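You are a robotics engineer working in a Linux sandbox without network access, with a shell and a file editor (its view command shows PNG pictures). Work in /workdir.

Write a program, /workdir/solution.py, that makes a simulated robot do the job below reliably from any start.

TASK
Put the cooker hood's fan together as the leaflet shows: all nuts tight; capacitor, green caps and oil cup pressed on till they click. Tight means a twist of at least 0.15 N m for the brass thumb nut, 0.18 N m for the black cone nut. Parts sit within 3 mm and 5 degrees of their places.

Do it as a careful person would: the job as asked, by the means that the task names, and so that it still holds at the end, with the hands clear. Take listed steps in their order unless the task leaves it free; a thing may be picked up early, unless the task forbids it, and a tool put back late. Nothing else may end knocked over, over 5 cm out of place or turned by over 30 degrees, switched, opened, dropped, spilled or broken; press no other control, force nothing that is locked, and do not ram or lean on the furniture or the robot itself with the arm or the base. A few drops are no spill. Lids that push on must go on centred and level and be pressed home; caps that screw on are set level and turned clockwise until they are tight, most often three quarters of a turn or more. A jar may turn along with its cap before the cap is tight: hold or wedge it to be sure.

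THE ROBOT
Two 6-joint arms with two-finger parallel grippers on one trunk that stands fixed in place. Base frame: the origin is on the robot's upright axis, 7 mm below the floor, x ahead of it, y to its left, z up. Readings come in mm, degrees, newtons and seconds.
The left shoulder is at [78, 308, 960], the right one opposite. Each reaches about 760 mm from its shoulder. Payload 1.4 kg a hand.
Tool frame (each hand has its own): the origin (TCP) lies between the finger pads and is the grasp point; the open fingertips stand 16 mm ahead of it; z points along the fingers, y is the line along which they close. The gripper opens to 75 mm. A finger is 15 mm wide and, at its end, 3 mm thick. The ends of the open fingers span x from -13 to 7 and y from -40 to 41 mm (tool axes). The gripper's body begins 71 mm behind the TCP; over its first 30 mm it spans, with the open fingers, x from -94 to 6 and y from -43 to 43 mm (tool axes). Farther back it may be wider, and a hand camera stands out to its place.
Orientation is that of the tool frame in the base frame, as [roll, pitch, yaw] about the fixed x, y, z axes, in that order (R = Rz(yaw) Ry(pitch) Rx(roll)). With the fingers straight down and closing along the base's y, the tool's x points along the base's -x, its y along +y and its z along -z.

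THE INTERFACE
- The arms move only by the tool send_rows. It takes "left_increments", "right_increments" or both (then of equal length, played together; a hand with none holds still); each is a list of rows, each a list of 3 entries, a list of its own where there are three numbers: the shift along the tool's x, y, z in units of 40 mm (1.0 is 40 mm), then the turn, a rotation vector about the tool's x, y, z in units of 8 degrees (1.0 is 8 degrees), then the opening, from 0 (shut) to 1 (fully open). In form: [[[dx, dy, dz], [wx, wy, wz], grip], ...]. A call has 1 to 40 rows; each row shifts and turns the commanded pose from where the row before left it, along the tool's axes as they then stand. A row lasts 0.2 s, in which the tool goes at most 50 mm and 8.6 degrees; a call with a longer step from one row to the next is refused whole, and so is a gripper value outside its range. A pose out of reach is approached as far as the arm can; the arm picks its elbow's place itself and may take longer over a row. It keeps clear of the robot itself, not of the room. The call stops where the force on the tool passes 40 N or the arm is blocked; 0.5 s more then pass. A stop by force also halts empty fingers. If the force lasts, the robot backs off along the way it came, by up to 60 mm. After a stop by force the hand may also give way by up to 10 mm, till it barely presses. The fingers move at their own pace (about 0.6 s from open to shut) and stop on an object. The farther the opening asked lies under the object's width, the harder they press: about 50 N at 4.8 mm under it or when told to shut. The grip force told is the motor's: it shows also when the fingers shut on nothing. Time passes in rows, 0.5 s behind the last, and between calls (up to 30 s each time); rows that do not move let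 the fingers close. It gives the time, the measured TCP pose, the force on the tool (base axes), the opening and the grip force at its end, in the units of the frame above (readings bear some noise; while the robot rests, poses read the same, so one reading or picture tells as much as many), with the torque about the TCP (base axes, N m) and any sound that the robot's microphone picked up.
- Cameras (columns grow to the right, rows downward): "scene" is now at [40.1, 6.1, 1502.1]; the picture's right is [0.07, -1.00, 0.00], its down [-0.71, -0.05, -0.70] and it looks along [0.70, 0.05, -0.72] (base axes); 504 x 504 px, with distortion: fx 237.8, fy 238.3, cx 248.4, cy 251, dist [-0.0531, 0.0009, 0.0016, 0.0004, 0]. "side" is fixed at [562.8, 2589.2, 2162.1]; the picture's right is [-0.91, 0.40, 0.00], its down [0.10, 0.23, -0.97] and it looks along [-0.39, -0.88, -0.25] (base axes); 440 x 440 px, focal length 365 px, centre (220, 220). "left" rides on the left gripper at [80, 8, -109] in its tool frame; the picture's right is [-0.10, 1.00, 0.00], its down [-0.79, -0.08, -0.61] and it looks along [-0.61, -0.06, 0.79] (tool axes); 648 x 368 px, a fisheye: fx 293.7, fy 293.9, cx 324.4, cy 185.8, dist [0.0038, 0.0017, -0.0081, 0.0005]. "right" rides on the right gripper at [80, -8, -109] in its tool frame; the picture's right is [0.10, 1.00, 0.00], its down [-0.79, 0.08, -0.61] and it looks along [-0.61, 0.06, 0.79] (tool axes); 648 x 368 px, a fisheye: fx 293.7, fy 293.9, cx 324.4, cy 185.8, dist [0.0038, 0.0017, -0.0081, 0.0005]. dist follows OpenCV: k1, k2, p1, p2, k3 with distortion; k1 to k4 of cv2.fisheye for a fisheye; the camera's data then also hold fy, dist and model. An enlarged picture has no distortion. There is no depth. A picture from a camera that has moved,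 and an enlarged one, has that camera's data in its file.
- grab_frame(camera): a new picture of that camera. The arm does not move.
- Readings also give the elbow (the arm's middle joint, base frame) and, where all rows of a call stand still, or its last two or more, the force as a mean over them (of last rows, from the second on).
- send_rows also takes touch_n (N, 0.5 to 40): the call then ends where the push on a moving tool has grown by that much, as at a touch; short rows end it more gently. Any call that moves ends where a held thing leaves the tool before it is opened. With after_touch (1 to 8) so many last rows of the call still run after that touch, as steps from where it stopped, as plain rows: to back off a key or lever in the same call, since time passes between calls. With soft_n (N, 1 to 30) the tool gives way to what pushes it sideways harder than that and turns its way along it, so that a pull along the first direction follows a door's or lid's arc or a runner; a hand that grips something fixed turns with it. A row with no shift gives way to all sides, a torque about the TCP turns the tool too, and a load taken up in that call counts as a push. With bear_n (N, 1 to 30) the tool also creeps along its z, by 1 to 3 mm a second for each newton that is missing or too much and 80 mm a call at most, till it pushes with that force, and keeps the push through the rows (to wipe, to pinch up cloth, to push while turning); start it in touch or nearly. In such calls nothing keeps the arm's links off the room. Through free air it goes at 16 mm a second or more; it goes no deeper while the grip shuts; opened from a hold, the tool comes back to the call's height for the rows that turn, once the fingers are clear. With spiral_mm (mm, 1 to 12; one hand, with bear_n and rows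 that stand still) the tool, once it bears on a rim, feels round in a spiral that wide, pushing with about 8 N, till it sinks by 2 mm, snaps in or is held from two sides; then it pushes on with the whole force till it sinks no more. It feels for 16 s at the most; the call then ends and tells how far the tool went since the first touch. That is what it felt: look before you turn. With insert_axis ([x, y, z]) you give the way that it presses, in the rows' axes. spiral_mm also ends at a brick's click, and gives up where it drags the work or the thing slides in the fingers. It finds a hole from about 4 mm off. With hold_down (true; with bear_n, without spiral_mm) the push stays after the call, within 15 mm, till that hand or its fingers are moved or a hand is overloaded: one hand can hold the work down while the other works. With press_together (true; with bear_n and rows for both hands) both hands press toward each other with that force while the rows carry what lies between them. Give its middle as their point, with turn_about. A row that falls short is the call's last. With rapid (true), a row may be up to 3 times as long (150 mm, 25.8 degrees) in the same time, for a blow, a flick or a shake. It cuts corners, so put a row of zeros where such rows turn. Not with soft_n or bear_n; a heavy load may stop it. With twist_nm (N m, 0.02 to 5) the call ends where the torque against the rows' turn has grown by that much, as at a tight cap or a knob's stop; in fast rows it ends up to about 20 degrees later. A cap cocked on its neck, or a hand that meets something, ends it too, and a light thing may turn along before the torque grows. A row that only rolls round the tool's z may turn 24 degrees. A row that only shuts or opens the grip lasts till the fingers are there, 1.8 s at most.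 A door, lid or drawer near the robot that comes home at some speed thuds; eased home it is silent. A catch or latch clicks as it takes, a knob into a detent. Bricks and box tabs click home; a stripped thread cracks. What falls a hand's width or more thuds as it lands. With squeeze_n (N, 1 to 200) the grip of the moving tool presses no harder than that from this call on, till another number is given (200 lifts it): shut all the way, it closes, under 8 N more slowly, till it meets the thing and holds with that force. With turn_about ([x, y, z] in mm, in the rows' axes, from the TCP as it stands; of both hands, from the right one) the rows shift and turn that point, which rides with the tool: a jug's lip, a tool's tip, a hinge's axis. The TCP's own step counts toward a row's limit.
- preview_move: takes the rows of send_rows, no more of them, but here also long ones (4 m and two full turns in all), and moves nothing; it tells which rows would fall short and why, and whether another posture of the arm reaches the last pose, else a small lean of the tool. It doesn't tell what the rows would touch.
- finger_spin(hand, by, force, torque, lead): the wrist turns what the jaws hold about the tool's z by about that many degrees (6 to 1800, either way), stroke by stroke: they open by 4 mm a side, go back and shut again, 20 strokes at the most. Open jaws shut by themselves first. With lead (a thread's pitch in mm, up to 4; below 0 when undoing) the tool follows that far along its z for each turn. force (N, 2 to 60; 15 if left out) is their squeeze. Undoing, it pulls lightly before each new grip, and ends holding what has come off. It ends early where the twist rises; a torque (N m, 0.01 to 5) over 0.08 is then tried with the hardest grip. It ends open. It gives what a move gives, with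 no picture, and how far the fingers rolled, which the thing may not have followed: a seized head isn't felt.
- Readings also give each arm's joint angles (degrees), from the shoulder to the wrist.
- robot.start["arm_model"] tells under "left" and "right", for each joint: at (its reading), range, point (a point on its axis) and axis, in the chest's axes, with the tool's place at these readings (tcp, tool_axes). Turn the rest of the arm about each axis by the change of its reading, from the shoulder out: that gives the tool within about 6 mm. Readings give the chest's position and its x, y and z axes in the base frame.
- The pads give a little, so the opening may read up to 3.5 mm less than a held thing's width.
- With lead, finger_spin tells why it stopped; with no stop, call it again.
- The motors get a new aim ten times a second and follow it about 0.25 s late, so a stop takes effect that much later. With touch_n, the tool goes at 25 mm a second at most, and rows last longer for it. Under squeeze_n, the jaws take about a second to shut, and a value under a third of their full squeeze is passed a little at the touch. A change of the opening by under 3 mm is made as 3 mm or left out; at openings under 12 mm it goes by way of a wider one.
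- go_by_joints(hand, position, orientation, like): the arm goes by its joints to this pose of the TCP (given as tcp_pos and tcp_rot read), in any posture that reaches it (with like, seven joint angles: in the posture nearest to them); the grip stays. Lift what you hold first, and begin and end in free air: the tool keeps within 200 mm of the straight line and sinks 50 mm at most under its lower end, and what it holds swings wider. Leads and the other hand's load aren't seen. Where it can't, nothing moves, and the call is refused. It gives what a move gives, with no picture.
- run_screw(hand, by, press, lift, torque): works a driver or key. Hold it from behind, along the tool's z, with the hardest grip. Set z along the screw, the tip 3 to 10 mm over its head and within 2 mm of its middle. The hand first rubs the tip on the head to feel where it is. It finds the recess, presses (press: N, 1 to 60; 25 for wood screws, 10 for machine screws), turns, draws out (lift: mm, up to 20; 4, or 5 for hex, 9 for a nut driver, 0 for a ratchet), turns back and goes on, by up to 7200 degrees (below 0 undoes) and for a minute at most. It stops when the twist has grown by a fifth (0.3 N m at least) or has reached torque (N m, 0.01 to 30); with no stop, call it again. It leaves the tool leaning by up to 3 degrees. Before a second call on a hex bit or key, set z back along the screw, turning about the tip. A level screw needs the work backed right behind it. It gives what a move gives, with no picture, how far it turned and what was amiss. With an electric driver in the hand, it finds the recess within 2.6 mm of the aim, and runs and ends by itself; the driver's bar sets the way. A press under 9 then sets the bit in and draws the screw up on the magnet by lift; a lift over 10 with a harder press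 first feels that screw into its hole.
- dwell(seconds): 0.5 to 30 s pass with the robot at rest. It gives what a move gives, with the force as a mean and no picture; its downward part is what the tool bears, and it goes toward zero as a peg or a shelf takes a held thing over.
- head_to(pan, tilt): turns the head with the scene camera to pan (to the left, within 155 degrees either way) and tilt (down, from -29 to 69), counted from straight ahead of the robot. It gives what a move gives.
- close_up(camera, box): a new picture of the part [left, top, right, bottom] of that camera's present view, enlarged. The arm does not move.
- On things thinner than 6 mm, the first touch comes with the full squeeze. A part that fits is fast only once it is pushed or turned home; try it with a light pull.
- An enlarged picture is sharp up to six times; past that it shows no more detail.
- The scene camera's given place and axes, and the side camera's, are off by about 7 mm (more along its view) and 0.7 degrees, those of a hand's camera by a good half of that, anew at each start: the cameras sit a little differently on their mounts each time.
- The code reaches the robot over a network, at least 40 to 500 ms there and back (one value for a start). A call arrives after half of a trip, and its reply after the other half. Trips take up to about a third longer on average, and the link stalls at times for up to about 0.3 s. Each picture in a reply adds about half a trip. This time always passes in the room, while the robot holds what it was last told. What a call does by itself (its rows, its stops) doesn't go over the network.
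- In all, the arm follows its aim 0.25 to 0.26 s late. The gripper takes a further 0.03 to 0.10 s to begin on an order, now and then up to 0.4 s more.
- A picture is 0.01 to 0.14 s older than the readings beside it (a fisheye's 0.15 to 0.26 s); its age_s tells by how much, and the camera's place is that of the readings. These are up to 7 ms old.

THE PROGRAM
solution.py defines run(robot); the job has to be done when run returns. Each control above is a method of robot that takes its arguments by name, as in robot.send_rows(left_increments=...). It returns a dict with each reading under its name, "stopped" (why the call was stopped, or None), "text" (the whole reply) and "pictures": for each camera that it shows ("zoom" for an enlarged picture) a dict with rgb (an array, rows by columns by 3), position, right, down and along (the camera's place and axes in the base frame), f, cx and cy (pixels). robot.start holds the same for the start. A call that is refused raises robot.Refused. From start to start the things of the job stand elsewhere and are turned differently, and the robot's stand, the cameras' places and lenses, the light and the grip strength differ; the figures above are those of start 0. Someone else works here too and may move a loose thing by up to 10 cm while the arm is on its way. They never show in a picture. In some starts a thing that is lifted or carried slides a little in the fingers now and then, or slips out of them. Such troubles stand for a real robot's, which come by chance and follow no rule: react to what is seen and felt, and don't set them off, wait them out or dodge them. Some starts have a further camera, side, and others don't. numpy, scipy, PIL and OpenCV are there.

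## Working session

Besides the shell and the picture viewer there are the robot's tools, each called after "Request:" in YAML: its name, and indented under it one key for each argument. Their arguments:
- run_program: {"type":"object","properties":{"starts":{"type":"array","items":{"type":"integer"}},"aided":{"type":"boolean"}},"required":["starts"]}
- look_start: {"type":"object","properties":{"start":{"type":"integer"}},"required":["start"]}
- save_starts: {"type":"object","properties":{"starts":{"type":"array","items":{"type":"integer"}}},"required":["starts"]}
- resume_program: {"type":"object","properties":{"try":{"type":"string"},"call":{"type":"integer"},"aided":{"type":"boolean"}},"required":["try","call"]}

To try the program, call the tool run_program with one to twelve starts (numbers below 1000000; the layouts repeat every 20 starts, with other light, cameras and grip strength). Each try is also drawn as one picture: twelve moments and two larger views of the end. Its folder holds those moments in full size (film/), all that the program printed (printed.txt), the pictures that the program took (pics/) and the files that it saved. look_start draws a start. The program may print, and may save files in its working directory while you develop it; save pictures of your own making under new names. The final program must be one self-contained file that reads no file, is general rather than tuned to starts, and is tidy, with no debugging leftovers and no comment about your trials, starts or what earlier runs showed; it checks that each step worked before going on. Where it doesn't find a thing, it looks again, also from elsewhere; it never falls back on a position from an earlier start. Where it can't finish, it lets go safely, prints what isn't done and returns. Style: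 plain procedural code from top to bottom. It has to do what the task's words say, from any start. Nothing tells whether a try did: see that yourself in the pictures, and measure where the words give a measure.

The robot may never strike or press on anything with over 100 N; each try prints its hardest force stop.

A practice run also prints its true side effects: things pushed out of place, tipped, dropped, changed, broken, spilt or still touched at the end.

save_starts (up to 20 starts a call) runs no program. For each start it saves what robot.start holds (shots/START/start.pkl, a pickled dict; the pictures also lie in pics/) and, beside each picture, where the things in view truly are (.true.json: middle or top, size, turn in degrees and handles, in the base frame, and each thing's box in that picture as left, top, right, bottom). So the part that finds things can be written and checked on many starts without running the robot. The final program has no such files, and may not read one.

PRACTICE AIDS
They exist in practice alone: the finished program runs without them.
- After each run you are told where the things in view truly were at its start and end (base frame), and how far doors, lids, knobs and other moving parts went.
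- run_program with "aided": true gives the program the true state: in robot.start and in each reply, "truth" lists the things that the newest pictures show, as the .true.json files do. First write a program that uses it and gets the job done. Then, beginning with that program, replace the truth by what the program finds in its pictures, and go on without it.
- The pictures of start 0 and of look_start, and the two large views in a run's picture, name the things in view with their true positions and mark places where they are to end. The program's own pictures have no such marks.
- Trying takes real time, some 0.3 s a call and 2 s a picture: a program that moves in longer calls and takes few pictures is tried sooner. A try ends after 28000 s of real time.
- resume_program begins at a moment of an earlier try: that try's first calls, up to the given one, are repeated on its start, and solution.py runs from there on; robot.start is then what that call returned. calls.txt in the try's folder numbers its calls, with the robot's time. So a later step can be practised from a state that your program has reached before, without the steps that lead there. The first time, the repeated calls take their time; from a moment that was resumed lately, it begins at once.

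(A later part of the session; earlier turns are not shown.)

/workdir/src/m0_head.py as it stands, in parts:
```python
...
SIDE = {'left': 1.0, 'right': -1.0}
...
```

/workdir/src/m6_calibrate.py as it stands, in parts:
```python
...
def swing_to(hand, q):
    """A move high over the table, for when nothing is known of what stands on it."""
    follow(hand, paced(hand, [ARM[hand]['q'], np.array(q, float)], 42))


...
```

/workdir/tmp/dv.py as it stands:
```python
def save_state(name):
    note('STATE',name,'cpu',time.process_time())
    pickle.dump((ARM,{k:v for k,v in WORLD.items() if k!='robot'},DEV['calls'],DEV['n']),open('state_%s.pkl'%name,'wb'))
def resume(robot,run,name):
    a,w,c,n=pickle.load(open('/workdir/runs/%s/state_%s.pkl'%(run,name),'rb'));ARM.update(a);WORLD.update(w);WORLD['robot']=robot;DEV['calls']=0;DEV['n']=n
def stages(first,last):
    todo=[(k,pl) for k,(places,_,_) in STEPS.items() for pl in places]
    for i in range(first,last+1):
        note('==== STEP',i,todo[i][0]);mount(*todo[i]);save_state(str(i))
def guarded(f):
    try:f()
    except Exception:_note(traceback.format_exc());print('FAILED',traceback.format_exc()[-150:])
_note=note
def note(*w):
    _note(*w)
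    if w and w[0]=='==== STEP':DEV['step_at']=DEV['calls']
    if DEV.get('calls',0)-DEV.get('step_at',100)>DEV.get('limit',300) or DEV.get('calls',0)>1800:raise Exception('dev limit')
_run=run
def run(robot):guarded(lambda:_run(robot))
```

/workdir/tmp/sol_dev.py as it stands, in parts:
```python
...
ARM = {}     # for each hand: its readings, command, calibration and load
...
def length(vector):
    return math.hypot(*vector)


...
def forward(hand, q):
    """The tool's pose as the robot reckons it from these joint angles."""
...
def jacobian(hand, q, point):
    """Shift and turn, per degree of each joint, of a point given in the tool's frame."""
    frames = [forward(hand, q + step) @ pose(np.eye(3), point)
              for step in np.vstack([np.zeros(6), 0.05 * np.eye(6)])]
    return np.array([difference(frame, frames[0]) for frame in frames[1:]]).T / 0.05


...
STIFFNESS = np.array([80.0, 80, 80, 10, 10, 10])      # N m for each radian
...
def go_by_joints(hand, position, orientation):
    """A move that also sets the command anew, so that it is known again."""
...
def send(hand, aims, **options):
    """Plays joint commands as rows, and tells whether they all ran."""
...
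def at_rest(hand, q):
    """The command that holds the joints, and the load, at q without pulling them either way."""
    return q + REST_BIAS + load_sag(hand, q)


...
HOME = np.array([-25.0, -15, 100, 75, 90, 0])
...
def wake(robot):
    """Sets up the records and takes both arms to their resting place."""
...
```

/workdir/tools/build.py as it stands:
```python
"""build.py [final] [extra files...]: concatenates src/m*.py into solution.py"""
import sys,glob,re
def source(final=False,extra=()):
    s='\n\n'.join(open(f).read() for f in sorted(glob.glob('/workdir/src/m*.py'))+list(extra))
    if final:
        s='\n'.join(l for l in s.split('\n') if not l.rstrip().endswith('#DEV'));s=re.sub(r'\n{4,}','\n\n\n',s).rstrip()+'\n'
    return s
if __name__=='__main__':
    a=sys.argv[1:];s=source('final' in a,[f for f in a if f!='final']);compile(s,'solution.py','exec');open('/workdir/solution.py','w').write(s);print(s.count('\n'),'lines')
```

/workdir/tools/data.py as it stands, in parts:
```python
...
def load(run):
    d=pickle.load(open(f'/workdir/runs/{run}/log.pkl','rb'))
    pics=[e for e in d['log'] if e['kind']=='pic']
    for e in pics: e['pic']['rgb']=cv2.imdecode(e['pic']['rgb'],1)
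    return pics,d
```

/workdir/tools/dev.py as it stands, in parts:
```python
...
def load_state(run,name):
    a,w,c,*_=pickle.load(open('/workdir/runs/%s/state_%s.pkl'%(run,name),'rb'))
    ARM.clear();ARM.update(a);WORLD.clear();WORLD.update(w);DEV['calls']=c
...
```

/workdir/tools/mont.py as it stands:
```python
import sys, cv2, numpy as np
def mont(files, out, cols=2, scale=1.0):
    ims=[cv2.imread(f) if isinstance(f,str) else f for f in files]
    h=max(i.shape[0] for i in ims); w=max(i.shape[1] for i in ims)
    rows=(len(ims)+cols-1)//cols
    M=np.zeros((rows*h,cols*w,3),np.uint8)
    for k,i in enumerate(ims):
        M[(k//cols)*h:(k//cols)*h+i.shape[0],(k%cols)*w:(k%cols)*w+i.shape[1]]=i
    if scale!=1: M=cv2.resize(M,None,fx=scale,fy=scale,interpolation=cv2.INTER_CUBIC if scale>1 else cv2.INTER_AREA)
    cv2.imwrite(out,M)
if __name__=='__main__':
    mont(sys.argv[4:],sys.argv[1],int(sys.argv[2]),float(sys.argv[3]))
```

View /tmp/m2.jpg

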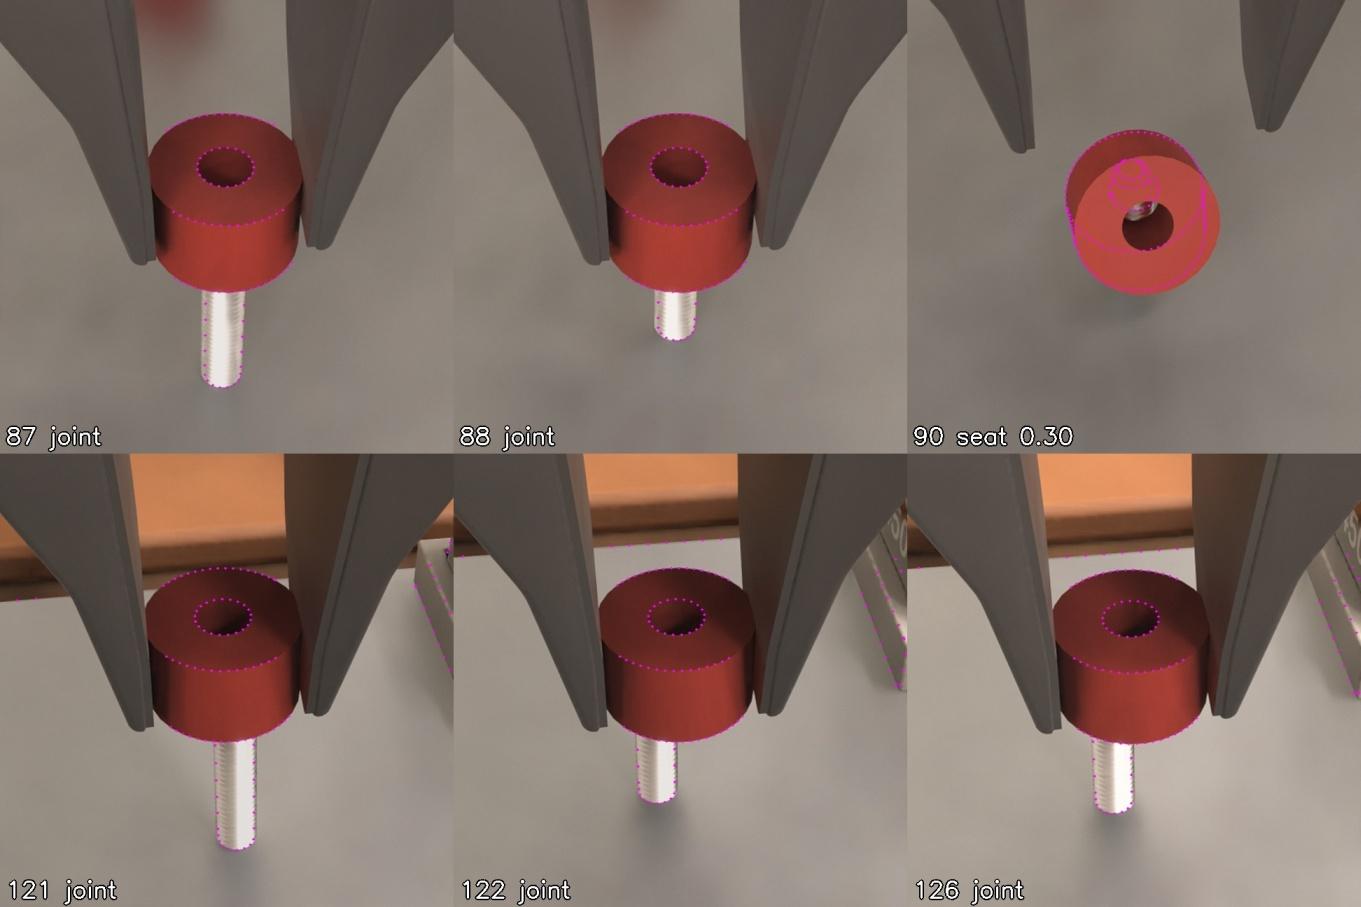

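```bash
cd /workdir && cat > tools/u30.py <<'EOF'
# joint changes during each landing
from dev import *
import re
np.set_printoptions(precision=2,suppress=True,linewidth=200)
for s in sys.argv[1:]:
    run='034_start'+s
    print('==',s)
    for l in open('/workdir/runs/%s/log.txt'%run):
        m=re.search(r'LANDED ([a-z ]+) (\d+) \[([^\]]*)\]',l)
        if m and m.group(1) not in ('capacitor','thumb nut','cone nut'):
            n=int(m.group(2)); a,b=[pickle.load(open('/workdir/runs/%s/view%03d.pkl'%(run,k),'rb')) for k in (n-1,n)]
            e=np.array(m.group(3).split(),float)
            print(m.group(1)[:8],n,a['hand'][0],a['q'].round().astype(int),b['q']-a['q'],e[:3].round(1),'OK' if e[2]>2.5 and length(e[:2])<2.5 else '--')
EOF
cd tools && python3 u30.py 100 105 101 110 | sed -E 's/ +/ /g'
```

```text
== 100
rubber m 75 l [27 58 62 39 90 2] [ 0.14 0.63 0.18 -0.09 0.06 -0. ] [ 1.2 -0.1 2.6] OK
rubber m 88 l [27 46 81 46 88 3] [-0. 0.99 -0.1 0.15 0.11 0.05] [ 0.9 -0.8 4.2] OK
rubber m 105 l [28 44 85 40 89 3] [ 0.02 1.19 -0.03 0.22 0.06 0.01] [ 0.6 -0.8 0.5] --
rubber m 110 l [ 28 34 108 13 90 3] [ 0.15 1.73 -0.09 -0.44 0.26 0.02] [ 1.9 -1.1 7.2] OK
rubber m 122 l [ 38 62 53 60 80 -46] [0.11 0.38 0.82 0.05 0.03 0.01] [ 3.1 -2.8 1.9] --
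rubber m 126 l [ 38 61 55 58 80 -46] [-0.09 0.31 0.8 0.08 0.03 -0.02] [ 2.8 -1.5 2. ] --
rubber m 133 l [ 38 60 57 57 80 -46] [-0.11 0.16 1.11 -0.07 0.02 -0.04] [ 4.9 -3.8 2.4] --
rubber m 139 l [ 38 62 53 59 79 -46] [ 0.06 0.09 1.05 -0.26 0.14 -0.02] [ 3.2 -0.5 2.5] --
rubber m 144 l [ 38 61 54 59 80 -46] [ 0.11 0.03 1.45 -0.34 0.1 0.02] [ 3.3 -4.6 2.3] --
rubber m 149 l [ 39 58 60 53 80 -45] [ 0.08 0.39 0.89 -0.04 0.12 -0.04] [ 3.4 -0.8 2.1] --
rubber m 163 l [ 38 58 59 54 78 -46] [-0.11 0.23 1.25 -0.16 0.04 -0.01] [ 3.6 -2.8 2.2] --
rubber m 170 l [ 39 58 60 53 80 -46] [ 0.17 0.09 1.32 -0.26 0.11 -0.03] [ 5.2 -1.2 2.6] --
rubber m 175 l [ 39 62 52 60 81 -46] [0.06 0.02 0.82 0.02 0.04 0.01] [ 3.3 -2.3 2.6] --
rubber m 182 l [ 39 61 54 58 82 -45] [ 0.11 0.1 1.4 -0.04 0.11 -0.01] [ 5.4 -3. 3. ] --
rubber m 187 l [ 39 64 49 62 82 -45] [ 0.02 -0.03 1.18 -0.17 0.1 -0.05] [ 2.4 -3.4 2.9] --
rubber m 191 l [ 39 62 51 60 81 -45] [ 0.09 -0.01 1.53 -0.37 0.14 -0.01] [ 4. -1. 2.7] --
== 105
rubber m 125 l [ 39 33 103 34 87 -13] [ 0.04 0.99 -0.05 0.05 -0.01 -0.02] [ 0.8 -0.2 3.8] OK
rubber m 136 l [35 54 65 50 90 -3] [ 0.12 0.86 -0.01 0.07 0.05 -0.02] [ 1.3 -0.8 2.4] --
rubber m 143 l [35 54 65 50 90 -3] [ 0. 0.93 -0.12 0.1 0.07 0.02] [ 0. -0.1 3.5] OK
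rubber m 157 l [24 39 93 41 99 46] [-0.13 1.57 -0.04 -0.43 -0.16 0.03] [ 0.9 -0.3 7.7] OK
motor 169 r [47 57 57 53 99 35] [ 0.1 1.42 -0.04 -0.49 0.09 -0.04] [0.8 0.8 8.4] OK
spacer 283 r [47 51 58 54 97 18] [ 0.31 1.11 0.17 -0.29 0.09 -0.03] [0.8 0.4 6.9] OK
impeller 294 r [48 51 56 56 94 4] [ 0.4 2.12 0.11 -0.49 0.54 0.04] [-0.1 0.3 12.6] OK
housing 334 l [ 32 19 101 48 109 50] [-0. 1.79 -0.02 -0.23 0.03 -0.11] [ 0.5 -0.8 8.2] OK
green ca 347 l [ 25 17 103 51 90 2] [-0.06 2.4 -0.1 -0.34 -0.02 -0.07] [ 0.7 -0.4 9.5] OK
green ca 360 l [ 45 49 53 70 86 -23] [ 0.14 1.83 -0.35 0.05 0.07 -0.08] [ 0.6 -0.9 9.7] OK
green ca 382 l [25 49 54 61 92 2] [ 0.25 1.47 0.12 -0.27 0.1 -0.01] [ 0.7 -0.4 9.8] OK
grease g 394 r [ 49 21 104 5 98 4] [ 0.67 0.66 0.03 -0.18 0.04 0.2 ] [ 3.5 -3.8 -0.8] --
grease g 399 r [ 49 21 104 5 99 4] [ 0.65 0.73 0.01 -0.34 -0.02 0.35] [ 4.5 -3.8 -1.4] --
grease g 403 r [ 49 22 103 6 98 4] [ 0.59 0.56 0.04 -0.36 0.01 0.12] [ 2. -3.8 -1.3] --
grease g 408 r [ 49 21 103 6 99 5] [ 0.86 0.65 -0.02 -0.1 0.01 0.46] [ 7. -4.1 -1.3] --
grease g 413 r [ 50 21 103 6 100 5] [ 0.72 0.65 -0.01 -0.14 0.03 0.17] [ 3.1 -4.6 -1.6] --
grease g 418 r [ 50 21 104 6 100 6] [ 0.93 0.59 -0.03 -0.1 0.06 0.56] [ 7.1 -4.8 -1.1] --
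grease g 430 r [48 43 58 57 96 4] [ 1.08 0.28 0.81 -0.03 0.02 -0.05] [ 8.6 -4.4 -1.6] --
grease g 437 r [49 43 58 56 95 2] [ 0.37 0.57 1.19 -1.35 0.56 0.01] [0.9 0.2 4.6] OK
oil cup 481 r [47 38 65 51 93 5] [ 0.78 0.2 0.68 -0.01 -0.01 -0.04] [ 6.8 -2.3 0. ] --
oil cup 486 r [47 39 63 53 93 3] [ 0.67 0.3 0.45 -0.03 -0. -0.02] [ 5.3 -1.5 -0.2] --
oil cup 491 r [47 40 61 54 92 2] [ 0.74 0.1 0.57 -0.07 0. -0.06] [ 5.8 -3. -0. ] --
oil cup 496 r [47 40 61 54 92 0] [ 0.79 0.14 0.51 -0.1 0.08 -0.05] [ 6.2 -2.4 -0. ] --
oil cup 501 r [47 39 63 52 92 -1] [0.8 0.11 0.83 0.01 0.09 0.04] [ 5.7 -1.9 0.4] --
oil cup 506 r [47 38 65 50 91 -2] [ 0.77 0.19 0.71 -0.04 0.01 -0.02] [ 6.4 -1.7 0.4] --
== 101
rubber m 75 l [32 60 55 47 90 5] [-0. 1.07 -0.16 -0.12 -0.06 -0.06] [-0.1 -0.1 4. ] OK
rubber m 87 l [32 40 91 35 88 5] [ 0.06 1.99 -0.25 -0.49 0.1 -0.02] [ 0.7 -0.2 9.6] OK
rubber m 101 l [ 44 45 83 30 100 30] [ 0. 2.01 -0.04 -0.74 0.02 -0.03] [ 1.5 -1.3 9.3] OK
motor 112 r [40 61 50 57 91 -7] [ 0.22 1.4 0.09 -0.54 -0. 0.02] [0.8 0.3 8.3] OK
spacer 186 r [39 49 61 51 88 -7] [ 0.06 2.07 0. -0.43 0.08 0.01] [ 0.8 0.6 13.7] OK
impeller 199 r [39 43 71 42 89 -7] [ 0.04 1.69 0. -0.3 -0. 0.03] [ 0.8 0.6 10.2] OK
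housing 232 l [30 31 83 41 93 19] [ 0.12 1.97 0.01 -0.32 0.03 0.16] [ 0.6 0. 11. ] OK
green ca 249 l [41 50 54 45 88 0] [ 0.06 1.09 0.09 -0.24 0.09 0.01] [ 0.6 -0.9 9.6] OK
green ca 267 l [ 24 44 62 63 82 -32] [ 0.05 1.81 0.12 -0.27 0.21 -0.01] [ 1. -1.4 9. ] OK
green ca 278 l [ 44 19 101 36 89 2] [ 0.03 2.05 0.01 -0.34 -0.03 -0.01] [ 0.5 -0.6 9.7] OK
grease g 291 r [ 37 19 110 -3 83 -4] [-0.01 1.35 -0.02 -0.53 -0.06 -0.01] [-0.1 0.1 7.5] OK
oil cup 304 r [39 42 58 56 88 -7] [ 0.06 1.39 0.73 -0.44 -0.04 -0.05] [ 0.3 0.5 12.8] OK
== 110
rubber m 98 r [31 55 64 43 90 -3] [-0.05 1.52 -0.27 -0.27 0.01 0.01] [1.1 1.1 6.9] OK
rubber m 112 r [41 38 97 14 85 -7] [-0.1 0.82 -0.01 -0.03 -0.01 0.02] [ 1. -0.2 2. ] --
rubber m 117 r [41 39 96 15 85 -7] [ 0.01 0.61 0.07 -0.04 -0.01 0.01] [-0.7 -1.3 1.6] --
rubber m 121 r [41 38 97 15 85 -7] [ 0.05 1.45 0.02 -0.38 0.15 0.02] [0.8 1.2 6.6] OK
rubber m 133 l [ 47 59 56 53 75 -48] [ 0.11 2.17 -0.39 -0.63 0.11 -0.11] [ 0.8 0.4 12.3] OK
motor 144 r [ 36 49 73 47 89 -14] [ 0.06 1.68 0.1 -0.98 -0. -0.02] [ 0.9 0.5 12.8] OK
spacer 230 r [ 36 49 60 62 89 -15] [ 0.18 1.63 0.01 -0.44 0. 0.02] [0.7 0.6 9.2] OK
impeller 242 r [36 40 77 46 91 -1] [-0.07 1.76 0.03 -0.43 -0.08 -0.01] [0.5 0.4 9.7] OK
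housing 287 l [ 55 43 74 30 134 46] [ 0.26 1.77 -0.03 0.04 0.02 0.01] [ 2. -1.8 11. ] --
housing 293 l [ 55 43 74 30 135 45] [ 0.11 0.87 -0.09 0.02 0.05 0.02] [-1.9 -0.5 0.1] --
housing 298 l [ 55 42 75 28 134 45] [ 0.05 1.58 0.01 -0.03 0.01 -0.04] [ 1.8 -1.2 9.1] OK
green ca 309 l [46 49 59 33 86 -4] [ 0.01 1.46 0.16 -0.3 0.06 0.01] [ 0.3 -0.8 9.7] OK
green ca 320 l [30 46 59 57 91 7] [ 0.13 1.62 -0.05 -0.17 0.08 0. ] [ 0.4 -0.3 9.5] OK
green ca 332 l [49 23 96 36 94 11] [ 0.02 1.51 0.05 -0.25 -0.04 0.01] [ 0.4 -0.6 7.2] OK
grease g 345 r [35 30 79 46 91 0] [ 0.11 1.31 0.16 -0.05 0. -0. ] [1.4 0.6 7. ] OK
oil cup 357 r [36 45 51 71 92 -1] [ 0.16 1.15 0.49 -0.46 0.1 0.01] [0.6 0.3 7.9] OK
```

```bash
cd /workdir && cat > tools/u31.py <<'EOF'
from dev import *
import re
np.set_printoptions(precision=1,suppress=True,linewidth=200)
for s in sys.argv[1:]:
    run='034_start'+s
    print('==',s)
    names=[re.search(r'STATE (\S+)',l).group(1) for l in open('/workdir/runs/%s/log.txt'%run) if ' STATE ' in l]
    last={}
    for n in names:
        load_state(run,n)
        for h,a in ARM.items():
            if h in last and np.allclose(last[h],a['aim']):continue
            last[h]=a['aim']
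            J=jacobian(h,a['q'],(0,0,0))
            tau=J[:3].T@a['force']*57.3/1000+J[3:].T@a['torque']
            st=-np.degrees(tau/STIFFNESS)
            if not n.startswith('held') or s=='100':print(n,h[0],a['q'].round().astype(int),'aim-q',a['aim']-a['q'],'drift',st-(a['aim']-a['q']))
EOF
cd tools && python3 u31.py 100 105 | sed -E 's/ +/ /g'
```

```text
== 100
stock l [-39 38 43 82 91 0] aim-q [-0. -0.3 0.6 -0.1 -0.5 -0.2] drift [-0.1 0.2 -0.7 -0.1 0.6 -0. ]
stock r [-24 -15 101 75 90 1] aim-q [-0.5 -0.2 -0.8 0.3 -0. -0.8] drift [ 0.4 0.3 1. -0.3 0.8 0.4]
plate l [-25 -15 100 76 90 0] aim-q [ 0.1 -0.1 0.1 -0.6 -0. 0. ] drift [-0.1 0.1 -0.3 -0.5 0.2 -0.3]
plate r [ 44 26 133 -26 83 -10] aim-q [-0.2 -0.6 -0.2 0.3 -0.1 0. ] drift [-0.1 0.5 0.1 -0.5 0.8 -0.2]
held150 r [-7 41 91 39 92 -9] aim-q [ 0.1 -0.4 -0.4 0.4 0. 0. ] drift [-0.2 0.3 0.3 -0.3 0.1 -0.1]
0 r [ 37 42 87 47 81 -61] aim-q [ 0.1 -0.6 -0.1 -0.1 -0. -0.1] drift [-0.2 0.9 0.4 0.8 0.3 0.1]
held190 l [-44 23 127 15 72 -43] aim-q [ 0. -0.2 0.2 -0. -0.1 -0.1] drift [-0. 0.4 0.3 2.2 0.2 0.4]
held190 r [-25 -15 100 75 90 -1] aim-q [ 0.3 -0.3 -0.5 0.3 0. 0.7] drift [-0.2 0.3 0.6 0.6 -0.5 -0.2]
1 l [27 59 60 39 90 2] aim-q [-0. -0.4 -0.2 0.1 0.2 0. ] drift [ 0. 0.8 0.9 4.7 -0.4 -0.1]
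held234 l [ 13 27 119 31 90 14] aim-q [-0.1 -0.4 0.5 -0.1 -0.2 -0.1] drift [ 0. 0.6 -0.2 1.8 0.7 -0.2]
held284 l [ -7 30 112 34 80 -51] aim-q [ 0.2 -0.4 0.4 -0.1 -0. -0. ] drift [-0.4 0.4 -0.1 1.7 1.3 0.2]
2 l [ 28 34 108 14 90 3] aim-q [-0.1 -0.1 -0.3 0.2 0.1 -0. ] drift [-0. 0.2 0.4 0.5 -0. 0.1]
held341 l [ 28 44 87 40 86 -16] aim-q [ 0.1 0.1 -1.1 0.9 -0.2 0. ] drift [ 0.1 0.1 1.3 -0.3 -0.4 -0. ]
held472 l [ -1 25 119 26 89 0] aim-q [ 0.1 0.2 -0.5 0.4 -0.1 -0.1] drift [-0.2 -0.1 0.7 0.6 0.5 -0.1]
held616 l [ -1 25 119 26 87 -5] aim-q [-0.1 0.5 -0.9 0.5 -0.1 -0.1] drift [ 0. -0.6 0.8 -0.8 0.5 -0.1]
== 105
stock l [-39 40 42 83 90 0] aim-q [-0.3 -1.8 2.1 -0.9 -0.4 0.2] drift [ 0.3 1. -3. -4.1 0.1 -0.1]
stock r [-25 -15 99 76 90 0] aim-q [-0.4 -0.1 0.3 -0.7 -0.2 0. ] drift [ 0.2 0.1 -0. 2.7 1.4 -0.6]
plate l [-25 -15 100 76 90 1] aim-q [-0.2 0.3 -0.3 -0.8 -0.2 -0.6] drift [ 0.1 -0.3 0.2 -0. 0.9 0.4]
plate r [ 49 34 102 20 85 -9] aim-q [ 0. -0.5 0.2 -0.3 -0. -0.1] drift [-0.2 0.2 -0.1 1.5 0.5 -0. ]
0 l [ 17 44 82 49 78 -64] aim-q [ 0.1 -0.3 0. 0.1 0. -0. ] drift [ 0.2 0.5 0.3 1.5 -1.3 0.6]
1 l [ 39 31 104 34 87 -13] aim-q [-0.2 -0.1 -0.6 0.3 -0.1 -0.1] drift [ 0.2 0. 0.5 -0.3 0.2 0.2]
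2 l [35 55 66 49 90 -3] aim-q [ 0. -0.1 -1.2 0.7 -0.1 -0. ] drift [ 0.2 -0.1 1.1 -1.1 -0.6 0.1]
3 l [ 25 38 95 38 102 47] aim-q [-0.1 -0.3 -0.2 0.3 0. 0. ] drift [-0.2 0.5 0.8 3.2 0.8 -0.5]
4 r [47 56 58 53 99 34] aim-q [ 0. 0.3 -1.3 0.7 -0. 0.1] drift [-0.4 -0.4 1.4 0.3 1.2 -0.6]
5 l [-25 -15 100 75 91 0] aim-q [-0.3 -0.4 0.1 0.3 -0.7 0.5] drift [ 0.3 0.5 0. 0.1 1. -0.3]
5 r [ 51 46 77 47 80 -41] aim-q [-0. -0.1 -0.6 0.2 -0.1 0. ] drift [ 0.2 -0.3 0.4 0.4 -0.3 0.1]
6 l [-24 -15 100 75 92 -1] aim-q [-0.6 -0.5 -0. 0.4 -1.5 0.7] drift [ 0.6 0.6 -0. -1.3 1.5 -0.6]
6 r [ 36 63 44 73 68 -88] aim-q [ 0.1 0.4 -1.1 0.3 -0.1 0.1] drift [ 0.2 -0.7 0.5 -4.3 -0.8 -0.8]
7 l [ 28 43 81 65 110 110] aim-q [ 0. -0.4 -0.2 0.3 0. -0. ] drift [-0. 0.1 -0.1 -0.2 -0.3 0.1]
8 r [47 51 61 52 96 18] aim-q [-0.2 0.4 -1. 0.1 -0. -0.1] drift [ 0.2 -1. 0.2 -3.6 -0.2 0.6]
9 r [48 54 51 60 91 4] aim-q [-0.4 0.2 -0.9 -0. 0. 0. ] drift [ 0.5 -0.1 1. 0.1 -0.6 0. ]
10 l [ 33 39 76 72 104 107] aim-q [ 0. -0.3 -0.3 0.4 -0. -0. ] drift [ 0.1 0.7 0.8 1.4 -0.3 -0.5]
10 r [-24 -15 99 76 90 0] aim-q [-0.6 0. 0.3 -1.1 -0.4 0.4] drift [ 0.5 -0. -0.4 0.4 0.6 -0.7]
11 l [ 32 19 99 50 108 50] aim-q [-0. -0.5 -0.3 0.5 -0. 0. ] drift [ 0.1 0.7 0.9 3.2 -0.5 -0.3]
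12 l [ 25 16 102 52 90 2] aim-q [ 0. -0.8 0.1 0.2 -0. -0. ] drift [-0.1 0.9 0.3 1.3 0.4 -0.3]
13 l [ 44 48 52 70 86 -23] aim-q [-0.2 -0.3 0.2 0.4 -0. -0. ] drift [ 0.3 0.6 -0.2 -1.2 -0.2 0. ]
14 l [26 48 54 62 92 2] aim-q [ 0.1 -0.5 -1.1 0.9 0.1 0.1] drift [-0.2 0. 0.6 -3.7 0.2 -0. ]
15 r [48 42 58 57 93 2] aim-q [-0.9 0.1 -2.2 0.5 0. -0. ] drift [ 1. -0.4 1.9 -1.8 -0.5 0.2]
```

```bash
cd /workdir && cat src/m0_head.py src/m6_calibrate.py | head -90; cat > tmp/x.py <<'EOF'
def bias(hand,label):
    q0=ARM[hand]['aim'].copy();out=[]
    for s in (1,-1,1,-1):
        send(hand,list(np.linspace(ARM[hand]['aim'],q0+s*4*np.array([1,1,1,1,1,1]),8)))
        out.append(ARM[hand]['aim']-ARM[hand]['q'])
    send(hand,[q0])
    out=np.array(out)
    note('BIAS',hand,label,ARM[hand]['q'].round(),out.mean(axis=0),(out[::2].mean(axis=0)-out[1::2].mean(axis=0))/2)
def resync(hand):
    from scipy.spatial.transform import Rotation
    f=forward(hand,ARM[hand]['aim'])
    go_by_joints(hand,f[:3,3].tolist(),Rotation.from_matrix(f[:3,:3]).as_euler('xyz',degrees=True).tolist())
def main(robot):
    wake(robot)
    for rows in ([[[0,0,0],[0,0,0],1]],[[[0,0,1],[0,0,0],1],[[-20,0,0],[0,0,0],1]]):
        r=robot.preview_move(left_increments=rows);note('PREVIEW',{k:v for k,v in r.items() if k!='pictures'})
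    far=np.array([10,25,55,65,90,0.])
    for hand in SIDE:
        bias(hand,'home')
        swing_to(hand,far);bias(hand,'far')
        resync(hand);bias(hand,'far resynced')
        for k in range(6):
            swing_to(hand,[-35,-15,100,75,110,60]);swing_to(hand,[20,-15,100,50,70,-60]);swing_to(hand,far)
        bias(hand,'far after tour')
        swing_to(hand,[-30,38,44,82,90,0]);swing_to(hand,[-30,-25,112,82,90,0]);swing_to(hand,far)
        bias(hand,'far after limits')
        swing_to(hand,HOME);bias(hand,'home')
        resync(hand);bias(hand,'home resynced')
def run(robot):guarded(lambda:main(robot))
EOF
python3 tools/build.py tmp/dv.py tmp/x.py; python3 -c "
import pickle;s=pickle.load(open('shots/0/start.pkl','rb'));m=s['arm_model']['left'];print(type(m));print([(j['range']) for j in m['joints']] if 'joints' in m else m)"
```

```text
"""Puts the cooker hood's fan together as its leaflet shows.

The arms calibrate themselves on the back plate, find the parts with the hand
cameras and pull the plate within reach. Then each part is stood upright if need
be, picked, lined up by eye, seated, pressed or screwed home, and checked.

Lengths are in mm, angles in degrees, poses are 4 x 4 matrices in the base frame.
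"""
import heapq
import itertools
import math
import pickle, time, traceback  #DEV

import cv2
import numpy as np

cv2.setNumThreads(1)  #DEV
np.set_printoptions(precision=2, suppress=True, linewidth=220)  #DEV
SIDE = {'left': 1.0, 'right': -1.0}
OTHER = {'left': 'right', 'right': 'left'}
UP = np.array([0.0, 0.0, 1.0])

ARM = {}     # for each hand: its readings, command, calibration and load
WORLD = {}   # the robot, the table, the mats, the plate and the parts
DEV = {'n': 0, 'log': None, 'save': True}  #DEV
def note(*words):  #DEV
    DEV['log'] = DEV['log'] or open('log.txt', 'w')  #DEV
    print('%4.0f %4d' % (WORLD.get('clock', 0), DEV.get('calls', 0)), *[round(float(w), 2) if isinstance(w, (float, np.floating)) else w for w in words], file=DEV['log'], flush=True)  #DEV
# -------------------------------------------- finding the plate, calibrating

GRID_STEP = 2.0
GRID = np.stack(np.meshgrid(np.arange(80, 900, GRID_STEP), np.arange(-760, 900, GRID_STEP), indexing='ij'), axis=-1)


def from_above(view, image, height):
    """An image that lies over this view, laid out on the grid at a height."""
    scale = len(image) / len(view['rgb'])
    lens = np.diag([view['focal'] * scale, view['focal'] * scale, 1])
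    lens[:2, 2] = (view['centre'] + 0.5) * scale - 0.5
    plane = np.array([[0, GRID_STEP, GRID[0, 0, 0]], [GRID_STEP, 0, GRID[0, 0, 1]], [0, 0, height], [0, 0, 1]])
    warp = lens @ invert(view['camera'])[:3] @ plane
    rows, columns = GRID.shape[:2]
    ahead = np.arange(rows)[:, None] * warp[2, 1] > -warp[2, 2] - np.arange(columns) * warp[2, 0]
    return ahead * cv2.warpPerspective(image.astype(np.float32), warp, (columns, rows),
                                       flags=cv2.INTER_LINEAR | cv2.WARP_INVERSE_MAP)


def disc(radius):
    return cv2.getStructuringElement(cv2.MORPH_ELLIPSE, (2 * radius + 1, 2 * radius + 1))


def spot_plate(view):
    """Tries the plate's shape on each grey square of the picture."""
    eye = view['camera'][:3, 3]
    height = shoulder(view['hand'])[2] - 210
    grey = (from_above(view, likeness(view, 'grey'), height) > 0.25).astype(np.uint8)
    grey = cv2.morphologyEx(cv2.morphologyEx(grey, cv2.MORPH_CLOSE, disc(3)), cv2.MORPH_OPEN, disc(10))
    model, doubt, guesses = model_of('plate'), spread(15, 15, 15, 5, 5, 5), []
    for contour in cv2.findContours(grey, cv2.RETR_EXTERNAL, cv2.CHAIN_APPROX_SIMPLE)[0]:
        (column, row), sides, angle = cv2.minAreaRect(contour)
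        if not 150 < GRID_STEP * min(sides) <= GRID_STEP * max(sides) < 330:
            continue
        middle = np.r_[GRID[0, 0] + GRID_STEP * np.array([row, column]), height]
        for yaw, skew, scale in itertools.product((0, 90, 180, 270), (-3, 0, 3), (0.9, 0.95, 1, 1.05, 1.1)):
            guess = pose(rot_z(yaw + skew - angle), eye + (middle - eye) * scale - PLATE_SLAB[2] * UP)
            guesses.append(align(view, model, guess, doubt))
    guesses.sort(key=lambda guess: -guess[1])
    fits = [fit(view, model, guess, doubt, start=guess, widths=(10, 7, 5, 4, 3, 2, 1.4, 1)) for guess, _ in guesses[:6]]
    return max(fits, key=lambda found: found['score'], default={'score': 0.0})


def sight_plate(view, sway):
    """Fits the plate freely, from a camera whose roll is unsure by sway degrees."""
    model, expected, camera = model_of('plate'), WORLD['plate']['pose'], view['camera']
    doubt = spread(*[6 * sway] * 3, 4, 4, 4)
    guesses = [align(view, model, shifted(turned_about(expected, camera[:3, 3], rotation_of(camera[:3, 2] * roll)),
                                          camera[:3, 2] * depth), doubt)
               for roll in np.arange(1 - sway, sway, 2) for depth in np.arange(2 - sway, sway, 3) * 4]
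    guesses.sort(key=lambda guess: -guess[1])
    fits = [fit(view, model, guess, spread(20, 20, 20, 5, 5, 5), start=guess, widths=(8, 5, 3.5, 2.5, 1.5, 1)[first:])
            for guess, _ in guesses[:3] for first in (0, 3)]
    return max(fits, key=lambda found: found['score'])


def adjust_calibration(sights):
    """Solves for both arms' errors and the plate's place from all sights of the plate."""
    hands = list(SIDE)
    plate, middle = WORLD['plate']['pose'], pose(np.eye(3), SHAPES['plate']['centre'])
    values = np.r_[np.ravel([ARM[hand]['calibration'] for hand in hands]), plate[:3, 3], heading(plate[:3, 0])]
    guess = np.r_[np.ravel([CALIBRATION_GUESS] * 2), values[48:]]
2491 lines
<class 'dict'>
{'at': [-22.45, 6.88, 0.0, 100.56, 73.67, 89.83, -21.78], 'range': [[-148.0, 173.0], [-88.0, 118.0], [0.0, 0.0], [2.0, 175.0], [-88.0, 88.0], [2.0, 178.0], [-118.0, 118.0]], 'point': [[60.0, 300.0, -40.9], [78.5, 307.6, 0.0], [78.5, 307.6, 0.0], [107.7, 319.7, 262.1], [340.4, 415.8, 245.9], [375.5, 430.4, 171.1], [338.4, 414.9, 136.6]], 'axis': [[0.0, 0.0, -1.0], [-0.3819, 0.9242, 0.0], [0.0, 0.0, 0.0], [-0.3819, 0.9242, 0.0], [-0.3819, 0.9242, 0.0], [0.924, 0.3818, -0.0194], [0.0168, 0.0102, 0.9998]], 'slides': [False, False, False, False, False, False, False], 'tcp': [292.3, 413.1, 6.4], 'tool_axes': [[-0.9998, -0.0116, 0.0169], [-0.0118, 0.9999, -0.01], [-0.0168, -0.0102, -0.9998]]}
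```

Request:
run_program:
  starts: [100,105]

```text
start 100: the program ran to its end; ended at 361 s after 128 calls; force stops 0; side effects: none; picture: runs/035_start100/film.png
truly, at the start (base frame, mm): fan back plate middle [544.0, 72.0, 799.0], turned -88.0 degrees; fan motor middle [473.0, -179.0, 781.0], turned -84.0 degrees; rubber mount middle [342.0, 222.0, 740.0], turned -1.0 degrees; rubber mount middle [308.0, 516.0, 740.0], turned 102.0 degrees; rubber mount middle [396.0, 344.0, 750.0], turned 98.0 degrees; white shaft spacer middle [420.0, -320.0, 750.0], turned -28.0 degrees; fan impeller middle [618.0, -148.0, 765.0], turned 107.0 degrees; fan housing middle [526.0, 424.0, 805.0], turned -84.0 degrees; grease guard middle [686.0, -360.0, 765.0], turned -135.0 degrees; brass thumb nut middle [357.0, 481.0, 753.0], turned -172.0 degrees; brass thumb nut middle [444.0, 562.0, 743.0], turned -107.0 degrees; brass thumb nut middle [380.0, 442.0, 753.0], turned 92.0 degrees; black cone nut middle [416.0, -430.0, 753.0], turned -109.0 degrees; green push cap middle [408.0, 195.0, 742.0], turned 5.0 degrees; green push cap middle [638.0, 298.0, 753.0], turned -145.0 degrees; green push cap middle [320.0, 377.0, 743.0], turned 121.0 degrees
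truly, at the end (base frame, mm): fan back plate middle [544.0, 72.0, 799.0], turned -88.0 degrees; fan motor middle [473.0, -179.0, 781.0], turned -84.0 degrees; rubber mount middle [342.0, 222.0, 740.0], turned -1.0 degrees; rubber mount middle [308.0, 516.0, 740.0], turned 102.0 degrees; rubber mount middle [396.0, 344.0, 750.0], turned 98.0 degrees; white shaft spacer middle [420.0, -320.0, 750.0], turned -28.0 degrees; fan impeller middle [618.0, -148.0, 765.0], turned 107.0 degrees; fan housing middle [526.0, 424.0, 805.0], turned -84.0 degrees; grease guard middle [686.0, -360.0, 765.0], turned -135.0 degrees; brass thumb nut middle [357.0, 481.0, 753.0], turned -172.0 degrees; brass thumb nut middle [444.0, 562.0, 743.0], turned -107.0 degrees; brass thumb nut middle [380.0, 442.0, 753.0], turned 92.0 degrees; black cone nut middle [416.0, -430.0, 753.0], turned -109.0 degrees; green push cap middle [408.0, 195.0, 742.0], turned 5.0 degrees; green push cap middle [638.0, 298.0, 753.0], turned -145.0 degrees; green push cap middle [320.0, 377.0, 743.0], turned 121.0 degrees

start 105: the program ran to its end; ended at 384 s after 128 calls; force stops 0; side effects: none; picture: runs/035_start105/film.png
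truly, at the start (base frame, mm): fan back plate middle [427.0, 80.0, 808.0], turned 100.0 degrees; fan motor middle [375.0, -165.0, 790.0], turned -81.0 degrees; rubber mount middle [179.0, 528.0, 749.0], turned 58.0 degrees; rubber mount middle [293.0, 225.0, 759.0], turned -69.0 degrees; rubber mount middle [275.0, 390.0, 759.0], turned 38.0 degrees; white shaft spacer middle [399.0, -352.0, 759.0], turned -63.0 degrees; fan impeller middle [547.0, -102.0, 774.0], turned -83.0 degrees; fan housing middle [444.0, 504.0, 814.0], turned 4.0 degrees; grease guard middle [663.0, -328.0, 771.0], turned -171.0 degrees; brass thumb nut middle [259.0, 539.0, 752.0], turned -57.0 degrees; brass thumb nut middle [236.0, 436.0, 762.0], turned -82.0 degrees; brass thumb nut middle [297.0, 469.0, 762.0], turned -120.0 degrees; black cone nut middle [333.0, -290.0, 768.0], turned 166.0 degrees; green push cap middle [581.0, 257.0, 751.0], turned 89.0 degrees; green push cap middle [323.0, 278.0, 762.0], turned 114.0 degrees; green push cap middle [450.0, 292.0, 762.0], turned 19.0 degrees
truly, at the end (base frame, mm): fan back plate middle [427.0, 80.0, 808.0], turned 100.0 degrees; fan motor middle [375.0, -165.0, 790.0], turned -81.0 degrees; rubber mount middle [179.0, 528.0, 749.0], turned 58.0 degrees; rubber mount middle [293.0, 225.0, 759.0], turned -69.0 degrees; rubber mount middle [275.0, 390.0, 759.0], turned 38.0 degrees; white shaft spacer middle [399.0, -352.0, 759.0], turned -63.0 degrees; fan impeller middle [547.0, -102.0, 774.0], turned -83.0 degrees; fan housing middle [444.0, 504.0, 814.0], turned 4.0 degrees; grease guard middle [663.0, -328.0, 771.0], turned -171.0 degrees; brass thumb nut middle [259.0, 539.0, 752.0], turned -57.0 degrees; brass thumb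 nut middle [236.0, 436.0, 762.0], turned -82.0 degrees; brass thumb nut middle [297.0, 469.0, 762.0], turned -120.0 degrees; black cone nut middle [333.0, -290.0, 768.0], turned 166.0 degrees; green push cap middle [581.0, 257.0, 751.0], turned 89.0 degrees; green push cap middle [323.0, 278.0, 762.0], turned 114.0 degrees; brown oil cup middle [498.0, -405.0, 763.0], turned 114.0 degrees
```

```bash
cd /workdir; sed -E 's/ +/ /g' runs/035_start100/log.txt | cut -c1-500; grep BIAS runs/035_start105/log.txt | sed -E 's/ +/ /g'
```

```text
 11 6 PREVIEW {'stopped': None, 'text': 'every row is in reach', 'every row is in reach': ''}
 11 6 PREVIEW {'stopped': None, 'text': 'left hand would fall short: row 2 (row 2: joint 4 at its end (1 is at the shoulder); short by 621.0 mm and 0.0 degrees; no clear posture reaches the last pose from here)', 'left hand would fall short': 'row 2 (row 2: joint 4 at its end (1 is at the shoulder); short by 621.0 mm and 0.0 degrees; no clear posture reaches the last pose from here)'}
 21 11 BIAS left home [-25. -16. 99. 74. 89. -1.] [ 0.17 -0.02 -0.04 -0.1 -0.03 -0.02] [0.45 0.76 1.14 1.32 1.31 0.92]
 35 17 BIAS left far [ 9. 23. 56. 63. 88. -2.] [ 0.11 -0.19 -0.18 -0.06 -0.05 0.02] [0.6 1.52 0.74 1.66 1.49 1.09]
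 46 23 BIAS left far resynced [ 9. 24. 54. 63. 88. -1.] [ 0.07 0.04 -0.31 0.06 0.01 0.1 ] [0.6 1.41 0.84 1.49 1.38 0.95]
 141 46 BIAS left far after tour [ 9. 25. 52. 64. 88. -2.] [ 0.16 -0.23 0.07 -0.07 -0.1 0.13] [0.46 1.36 1.06 1.29 1.41 1.02]
 161 54 BIAS left far after limits [ 9. 25. 52. 65. 88. -1.] [ 0.09 -0.76 0.84 -0.51 -0.18 0.03] [0.54 1.62 0.38 1.72 1.4 0.98]
 175 60 BIAS left home [-25. -15. 97. 74. 89. -1.] [-0.2 -0.42 0.57 -0.32 -0.2 -0.16] [0.65 0.75 0.9 1.46 1.55 1.05]
 186 66 BIAS left home resynced [-26. -15. 98. 74. 88. -1.] [-0.01 0.08 -0.19 -0.01 -0.17 -0. ] [0.72 0.85 0.89 1.45 1.48 1.09]
 196 71 BIAS right home [-26. -16. 99. 73. 88. -2.] [-0.12 -0.05 -0.04 -0.14 -0.22 -0.05] [0.67 0.93 1.05 1.43 1.41 1.36]
 210 77 BIAS right far [10. 24. 54. 64. 89. -1.] [-0.01 -0.04 -0.37 0.1 -0.14 -0.1 ] [0.4 1.43 0.92 1.52 1.16 1.26]
 221 83 BIAS right far resynced [10. 23. 55. 63. 89. -2.] [ 0.11 -0.05 -0.41 0.12 0.06 0.05] [0.31 1.61 0.76 1.53 1.09 1.05]
 316 106 BIAS right far after tour [ 9. 23. 55. 63. 88. -1.] [ 0.22 0.19 -0.64 0.09 0.14 -0. ] [0.47 1.59 0.86 1.46 1.15 1.26]
 336 114 BIAS right far after limits [ 9. 23. 54. 63. 88. -2.] [ 0.14 0.47 -1.11 0.34 -0.01 0.03] [0.43 1.62 0.91 1.5 1.14 1.28]
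 349 120 BIAS right home [-26. -16. 99. 73. 89. -2.] [ 0.47 0.1 -0.31 -0.03 0.03 0.3 ] [0.54 0.61 1.1 1.56 1.16 1.41]
 361 126 BIAS right home resynced [-25. -16. 99. 73. 89. -1.] [ 0.19 -0.04 -0.23 0.01 0.03 0.1 ] [0.56 0.88 1.26 1.31 1.18 1.31]
 23 11 BIAS left home [-26. -16. 99. 73. 88. -1.] [ 0.18 -0.19 -0. -0.07 0.02 0.03] [0.29 0.78 1.09 1.67 1.33 0.75]
 38 17 BIAS left far [ 9. 24. 54. 63. 88. -1.] [ 0.01 -0.1 -0.44 0.17 -0.07 -0.08] [0.27 1.62 0.71 1.79 1.32 0.92]
 51 23 BIAS left far resynced [10. 24. 54. 63. 88. -1.] [ 0.07 -0.39 0.16 -0.12 -0.05 -0. ] [0.65 1.65 0.79 1.69 1.48 1.01]
 150 46 BIAS left far after tour [10. 23. 55. 63. 88. -1.] [-0.13 -0.42 0.38 -0.25 -0.21 -0.13] [0.5 1.52 0.68 1.78 1.44 0.98]
 172 54 BIAS left far after limits [10. 23. 55. 63. 89. -1.] [-0.05 -0.47 0.18 -0.18 -0.12 -0.21] [0.67 1.52 0.83 1.61 1.52 1.1 ]
 186 60 BIAS left home [-26. -16. 99. 73. 89. -1.] [-0.3 0.25 -0.14 -0.26 -0.2 -0.27] [0.7 0.89 1.01 1.61 1.55 0.94]
 198 66 BIAS left home resynced [-26. -16. 99. 73. 88. -2.] [-0.11 0.01 -0.27 -0.03 -0.07 -0.03] [0.75 0.82 0.98 1.68 1.43 0.97]
 210 71 BIAS right home [-26. -16. 99. 73. 88. -1.] [-0.15 -0.1 -0.15 -0.05 -0.16 -0.11] [0.81 0.86 1.03 1.29 1.51 1.16]
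 224 77 BIAS right far [ 9. 23. 55. 63. 88. -2.] [ 0.03 -0.03 -0.47 0.22 0.1 0.03] [0.53 1.38 0.9 1.38 1.43 1.13]
 236 83 BIAS right far resynced [10. 23. 55. 63. 89. -1.] [-0.11 -0.06 -0.2 0.04 -0. -0.03] [0.54 1.11 1.4 1.07 1.34 0.98]
 335 106 BIAS right far after tour [10. 25. 53. 64. 89. -1.] [ 0.05 0.26 -1.03 0.55 -0.2 -0.11] [0.57 1.18 1.49 1.03 1.43 1.16]
 357 114 BIAS right far after limits [ 9. 24. 55. 63. 89. -1.] [-0.08 0.03 -0.41 0.21 -0.28 -0.15] [0.71 1.46 0.77 1.37 1.52 1.1 ]
 372 120 BIAS right home [-25. -15. 99. 73. 89. -1.] [-0.09 0.42 -0.62 0.18 -0.03 -0.27] [0.54 0.68 1.09 1.36 1.39 0.99]
 384 126 BIAS right home resynced [-25. -16. 99. 74. 89. -1.] [-0.14 -0.09 -0.24 0.05 -0.18 -0.15] [0.89 0.63 1.35 1.12 1.54 1.35]
```

```bash
cd /workdir
cat > tmp/x.py <<'EOF'
import re
def short(robot,pre,row):
    t=robot.preview_move(left_increments=pre+[[row,[0,0,0],1]])['text']
    return re.findall(r'short by ([\d.]+) mm',t)[-1:]
def probe(robot,label,pre=[]):
    note(label,[short(robot,pre,r) for r in ([-20,0,0],[-10,20,0],[-14,0,-14])])
def main(robot):
    wake(robot)
    probe(robot,'base')
    for v in (0.004,0.0004,0.006):
        probe(robot,'preview shift %g'%v,[[[-v,0,0],[0,0,0],1]]*39)
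        probe(robot,'preview turn %g'%v,[[[0,0,0],[0,0,v],1]]*39)
    for v in (0.004,0.0004,0.006):
        robot.send_rows(left_increments=[[[-v,0,0],[0,0,0],1]]*39);probe(robot,'sent shift %g'%v)
        robot.send_rows(left_increments=[[[0,0,0],[0,0,v],1]]*39);probe(robot,'sent turn %g'%v)
    for k in range(3):
        swing_to('left',[-35,-15,100,75,110,60]);swing_to('left',[20,-15,100,50,70,-60]);send('left',[at_rest('left',HOME)]);probe(robot,'tour')
    for k in range(2):
        send('left',[at_rest('left',HOME)]*20);probe(robot,'still')
def run(robot):guarded(lambda:main(robot))
EOF
python3 tools/build.py tmp/dv.py tmp/x.py
```

```text
2482 lines
```

Request:
run_program:
  starts: [100]

```text
start 100: the program ran to its end; ended at 121 s after 77 calls; force stops 0; side effects: none; picture: runs/036_start100/film.png
truly, at the start (base frame, mm): fan back plate middle [544.0, 72.0, 799.0], turned -88.0 degrees; fan motor middle [473.0, -179.0, 781.0], turned -84.0 degrees; rubber mount middle [342.0, 222.0, 740.0], turned -1.0 degrees; rubber mount middle [308.0, 516.0, 740.0], turned 102.0 degrees; rubber mount middle [396.0, 344.0, 750.0], turned 98.0 degrees; white shaft spacer middle [420.0, -320.0, 750.0], turned -28.0 degrees; fan impeller middle [618.0, -148.0, 765.0], turned 107.0 degrees; fan housing middle [526.0, 424.0, 805.0], turned -84.0 degrees; grease guard middle [686.0, -360.0, 765.0], turned -135.0 degrees; brass thumb nut middle [357.0, 481.0, 753.0], turned -172.0 degrees; brass thumb nut middle [444.0, 562.0, 743.0], turned -107.0 degrees; brass thumb nut middle [380.0, 442.0, 753.0], turned 92.0 degrees; black cone nut middle [416.0, -430.0, 753.0], turned -109.0 degrees; green push cap middle [408.0, 195.0, 742.0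], turned 5.0 degrees; green push cap middle [638.0, 298.0, 753.0], turned -145.0 degrees; green push cap middle [320.0, 377.0, 743.0], turned 121.0 degrees
truly, at the end (base frame, mm): fan back plate middle [544.0, 72.0, 799.0], turned -88.0 degrees; fan motor middle [473.0, -179.0, 781.0], turned -84.0 degrees; rubber mount middle [342.0, 222.0, 740.0], turned -1.0 degrees; rubber mount middle [308.0, 516.0, 740.0], turned 102.0 degrees; rubber mount middle [396.0, 344.0, 750.0], turned 98.0 degrees; white shaft spacer middle [420.0, -320.0, 750.0], turned -28.0 degrees; fan impeller middle [618.0, -148.0, 765.0], turned 107.0 degrees; fan housing middle [526.0, 424.0, 805.0], turned -84.0 degrees; grease guard middle [686.0, -360.0, 765.0], turned -135.0 degrees; brass thumb nut middle [357.0, 481.0, 753.0], turned -172.0 degrees; brass thumb nut middle [444.0, 562.0, 743.0], turned -107.0 degrees; brass thumb nut middle [380.0, 442.0, 753.0], turned 92.0 degrees; black cone nut middle [416.0, -430.0, 753.0], turned -109.0 degrees; green push cap middle [408.0, 195.0, 742.0], turned 5.0 degrees; green push cap middle [638.0, 298.0, 753.0], turned -145.0 degrees; green push cap middle [320.0, 377.0, 743.0], turned 121.0 degrees
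```

```bash
cd /workdir && cat runs/036_start100/log.txt | cut -c1-200
```

```text
  11    6 base [['661.0'], ['681.0'], ['728.0']]
  11    6 preview shift 0.004 [['671.0'], ['690.0'], ['730.0']]
  11    6 preview turn 0.004 [['661.0'], ['684.0'], ['728.0']]
  11    6 preview shift 0.0004 [['661.0'], ['682.0'], ['728.0']]
  11    6 preview turn 0.0004 [['661.0'], ['682.0'], ['728.0']]
  11    6 preview shift 0.006 [['671.0'], ['690.0'], ['730.0']]
  11    6 preview turn 0.006 [['661.0'], ['684.0'], ['728.0']]
  11    6 sent shift 0.004 [['670.0'], ['690.0'], ['730.0']]
  11    6 sent turn 0.004 [['670.0'], ['693.0'], ['730.0']]
  11    6 sent shift 0.0004 [['670.0'], ['693.0'], ['730.0']]
  11    6 sent turn 0.0004 [['670.0'], ['693.0'], ['730.0']]
  11    6 sent shift 0.006 [['679.0'], ['705.0'], ['732.0']]
  11    6 sent turn 0.006 [['679.0'], ['708.0'], ['732.0']]
  82    9 tour [['678.0'], ['708.0'], ['732.0']]
  96   12 tour [['680.0'], ['708.0'], ['732.0']]
 110   15 tour [['679.0'], ['708.0'], ['732.0']]
 115   16 still [['679.0'], ['708.0'], ['732.0']]
 120   17 still [['679.0'], ['708.0'], ['732.0']]
```

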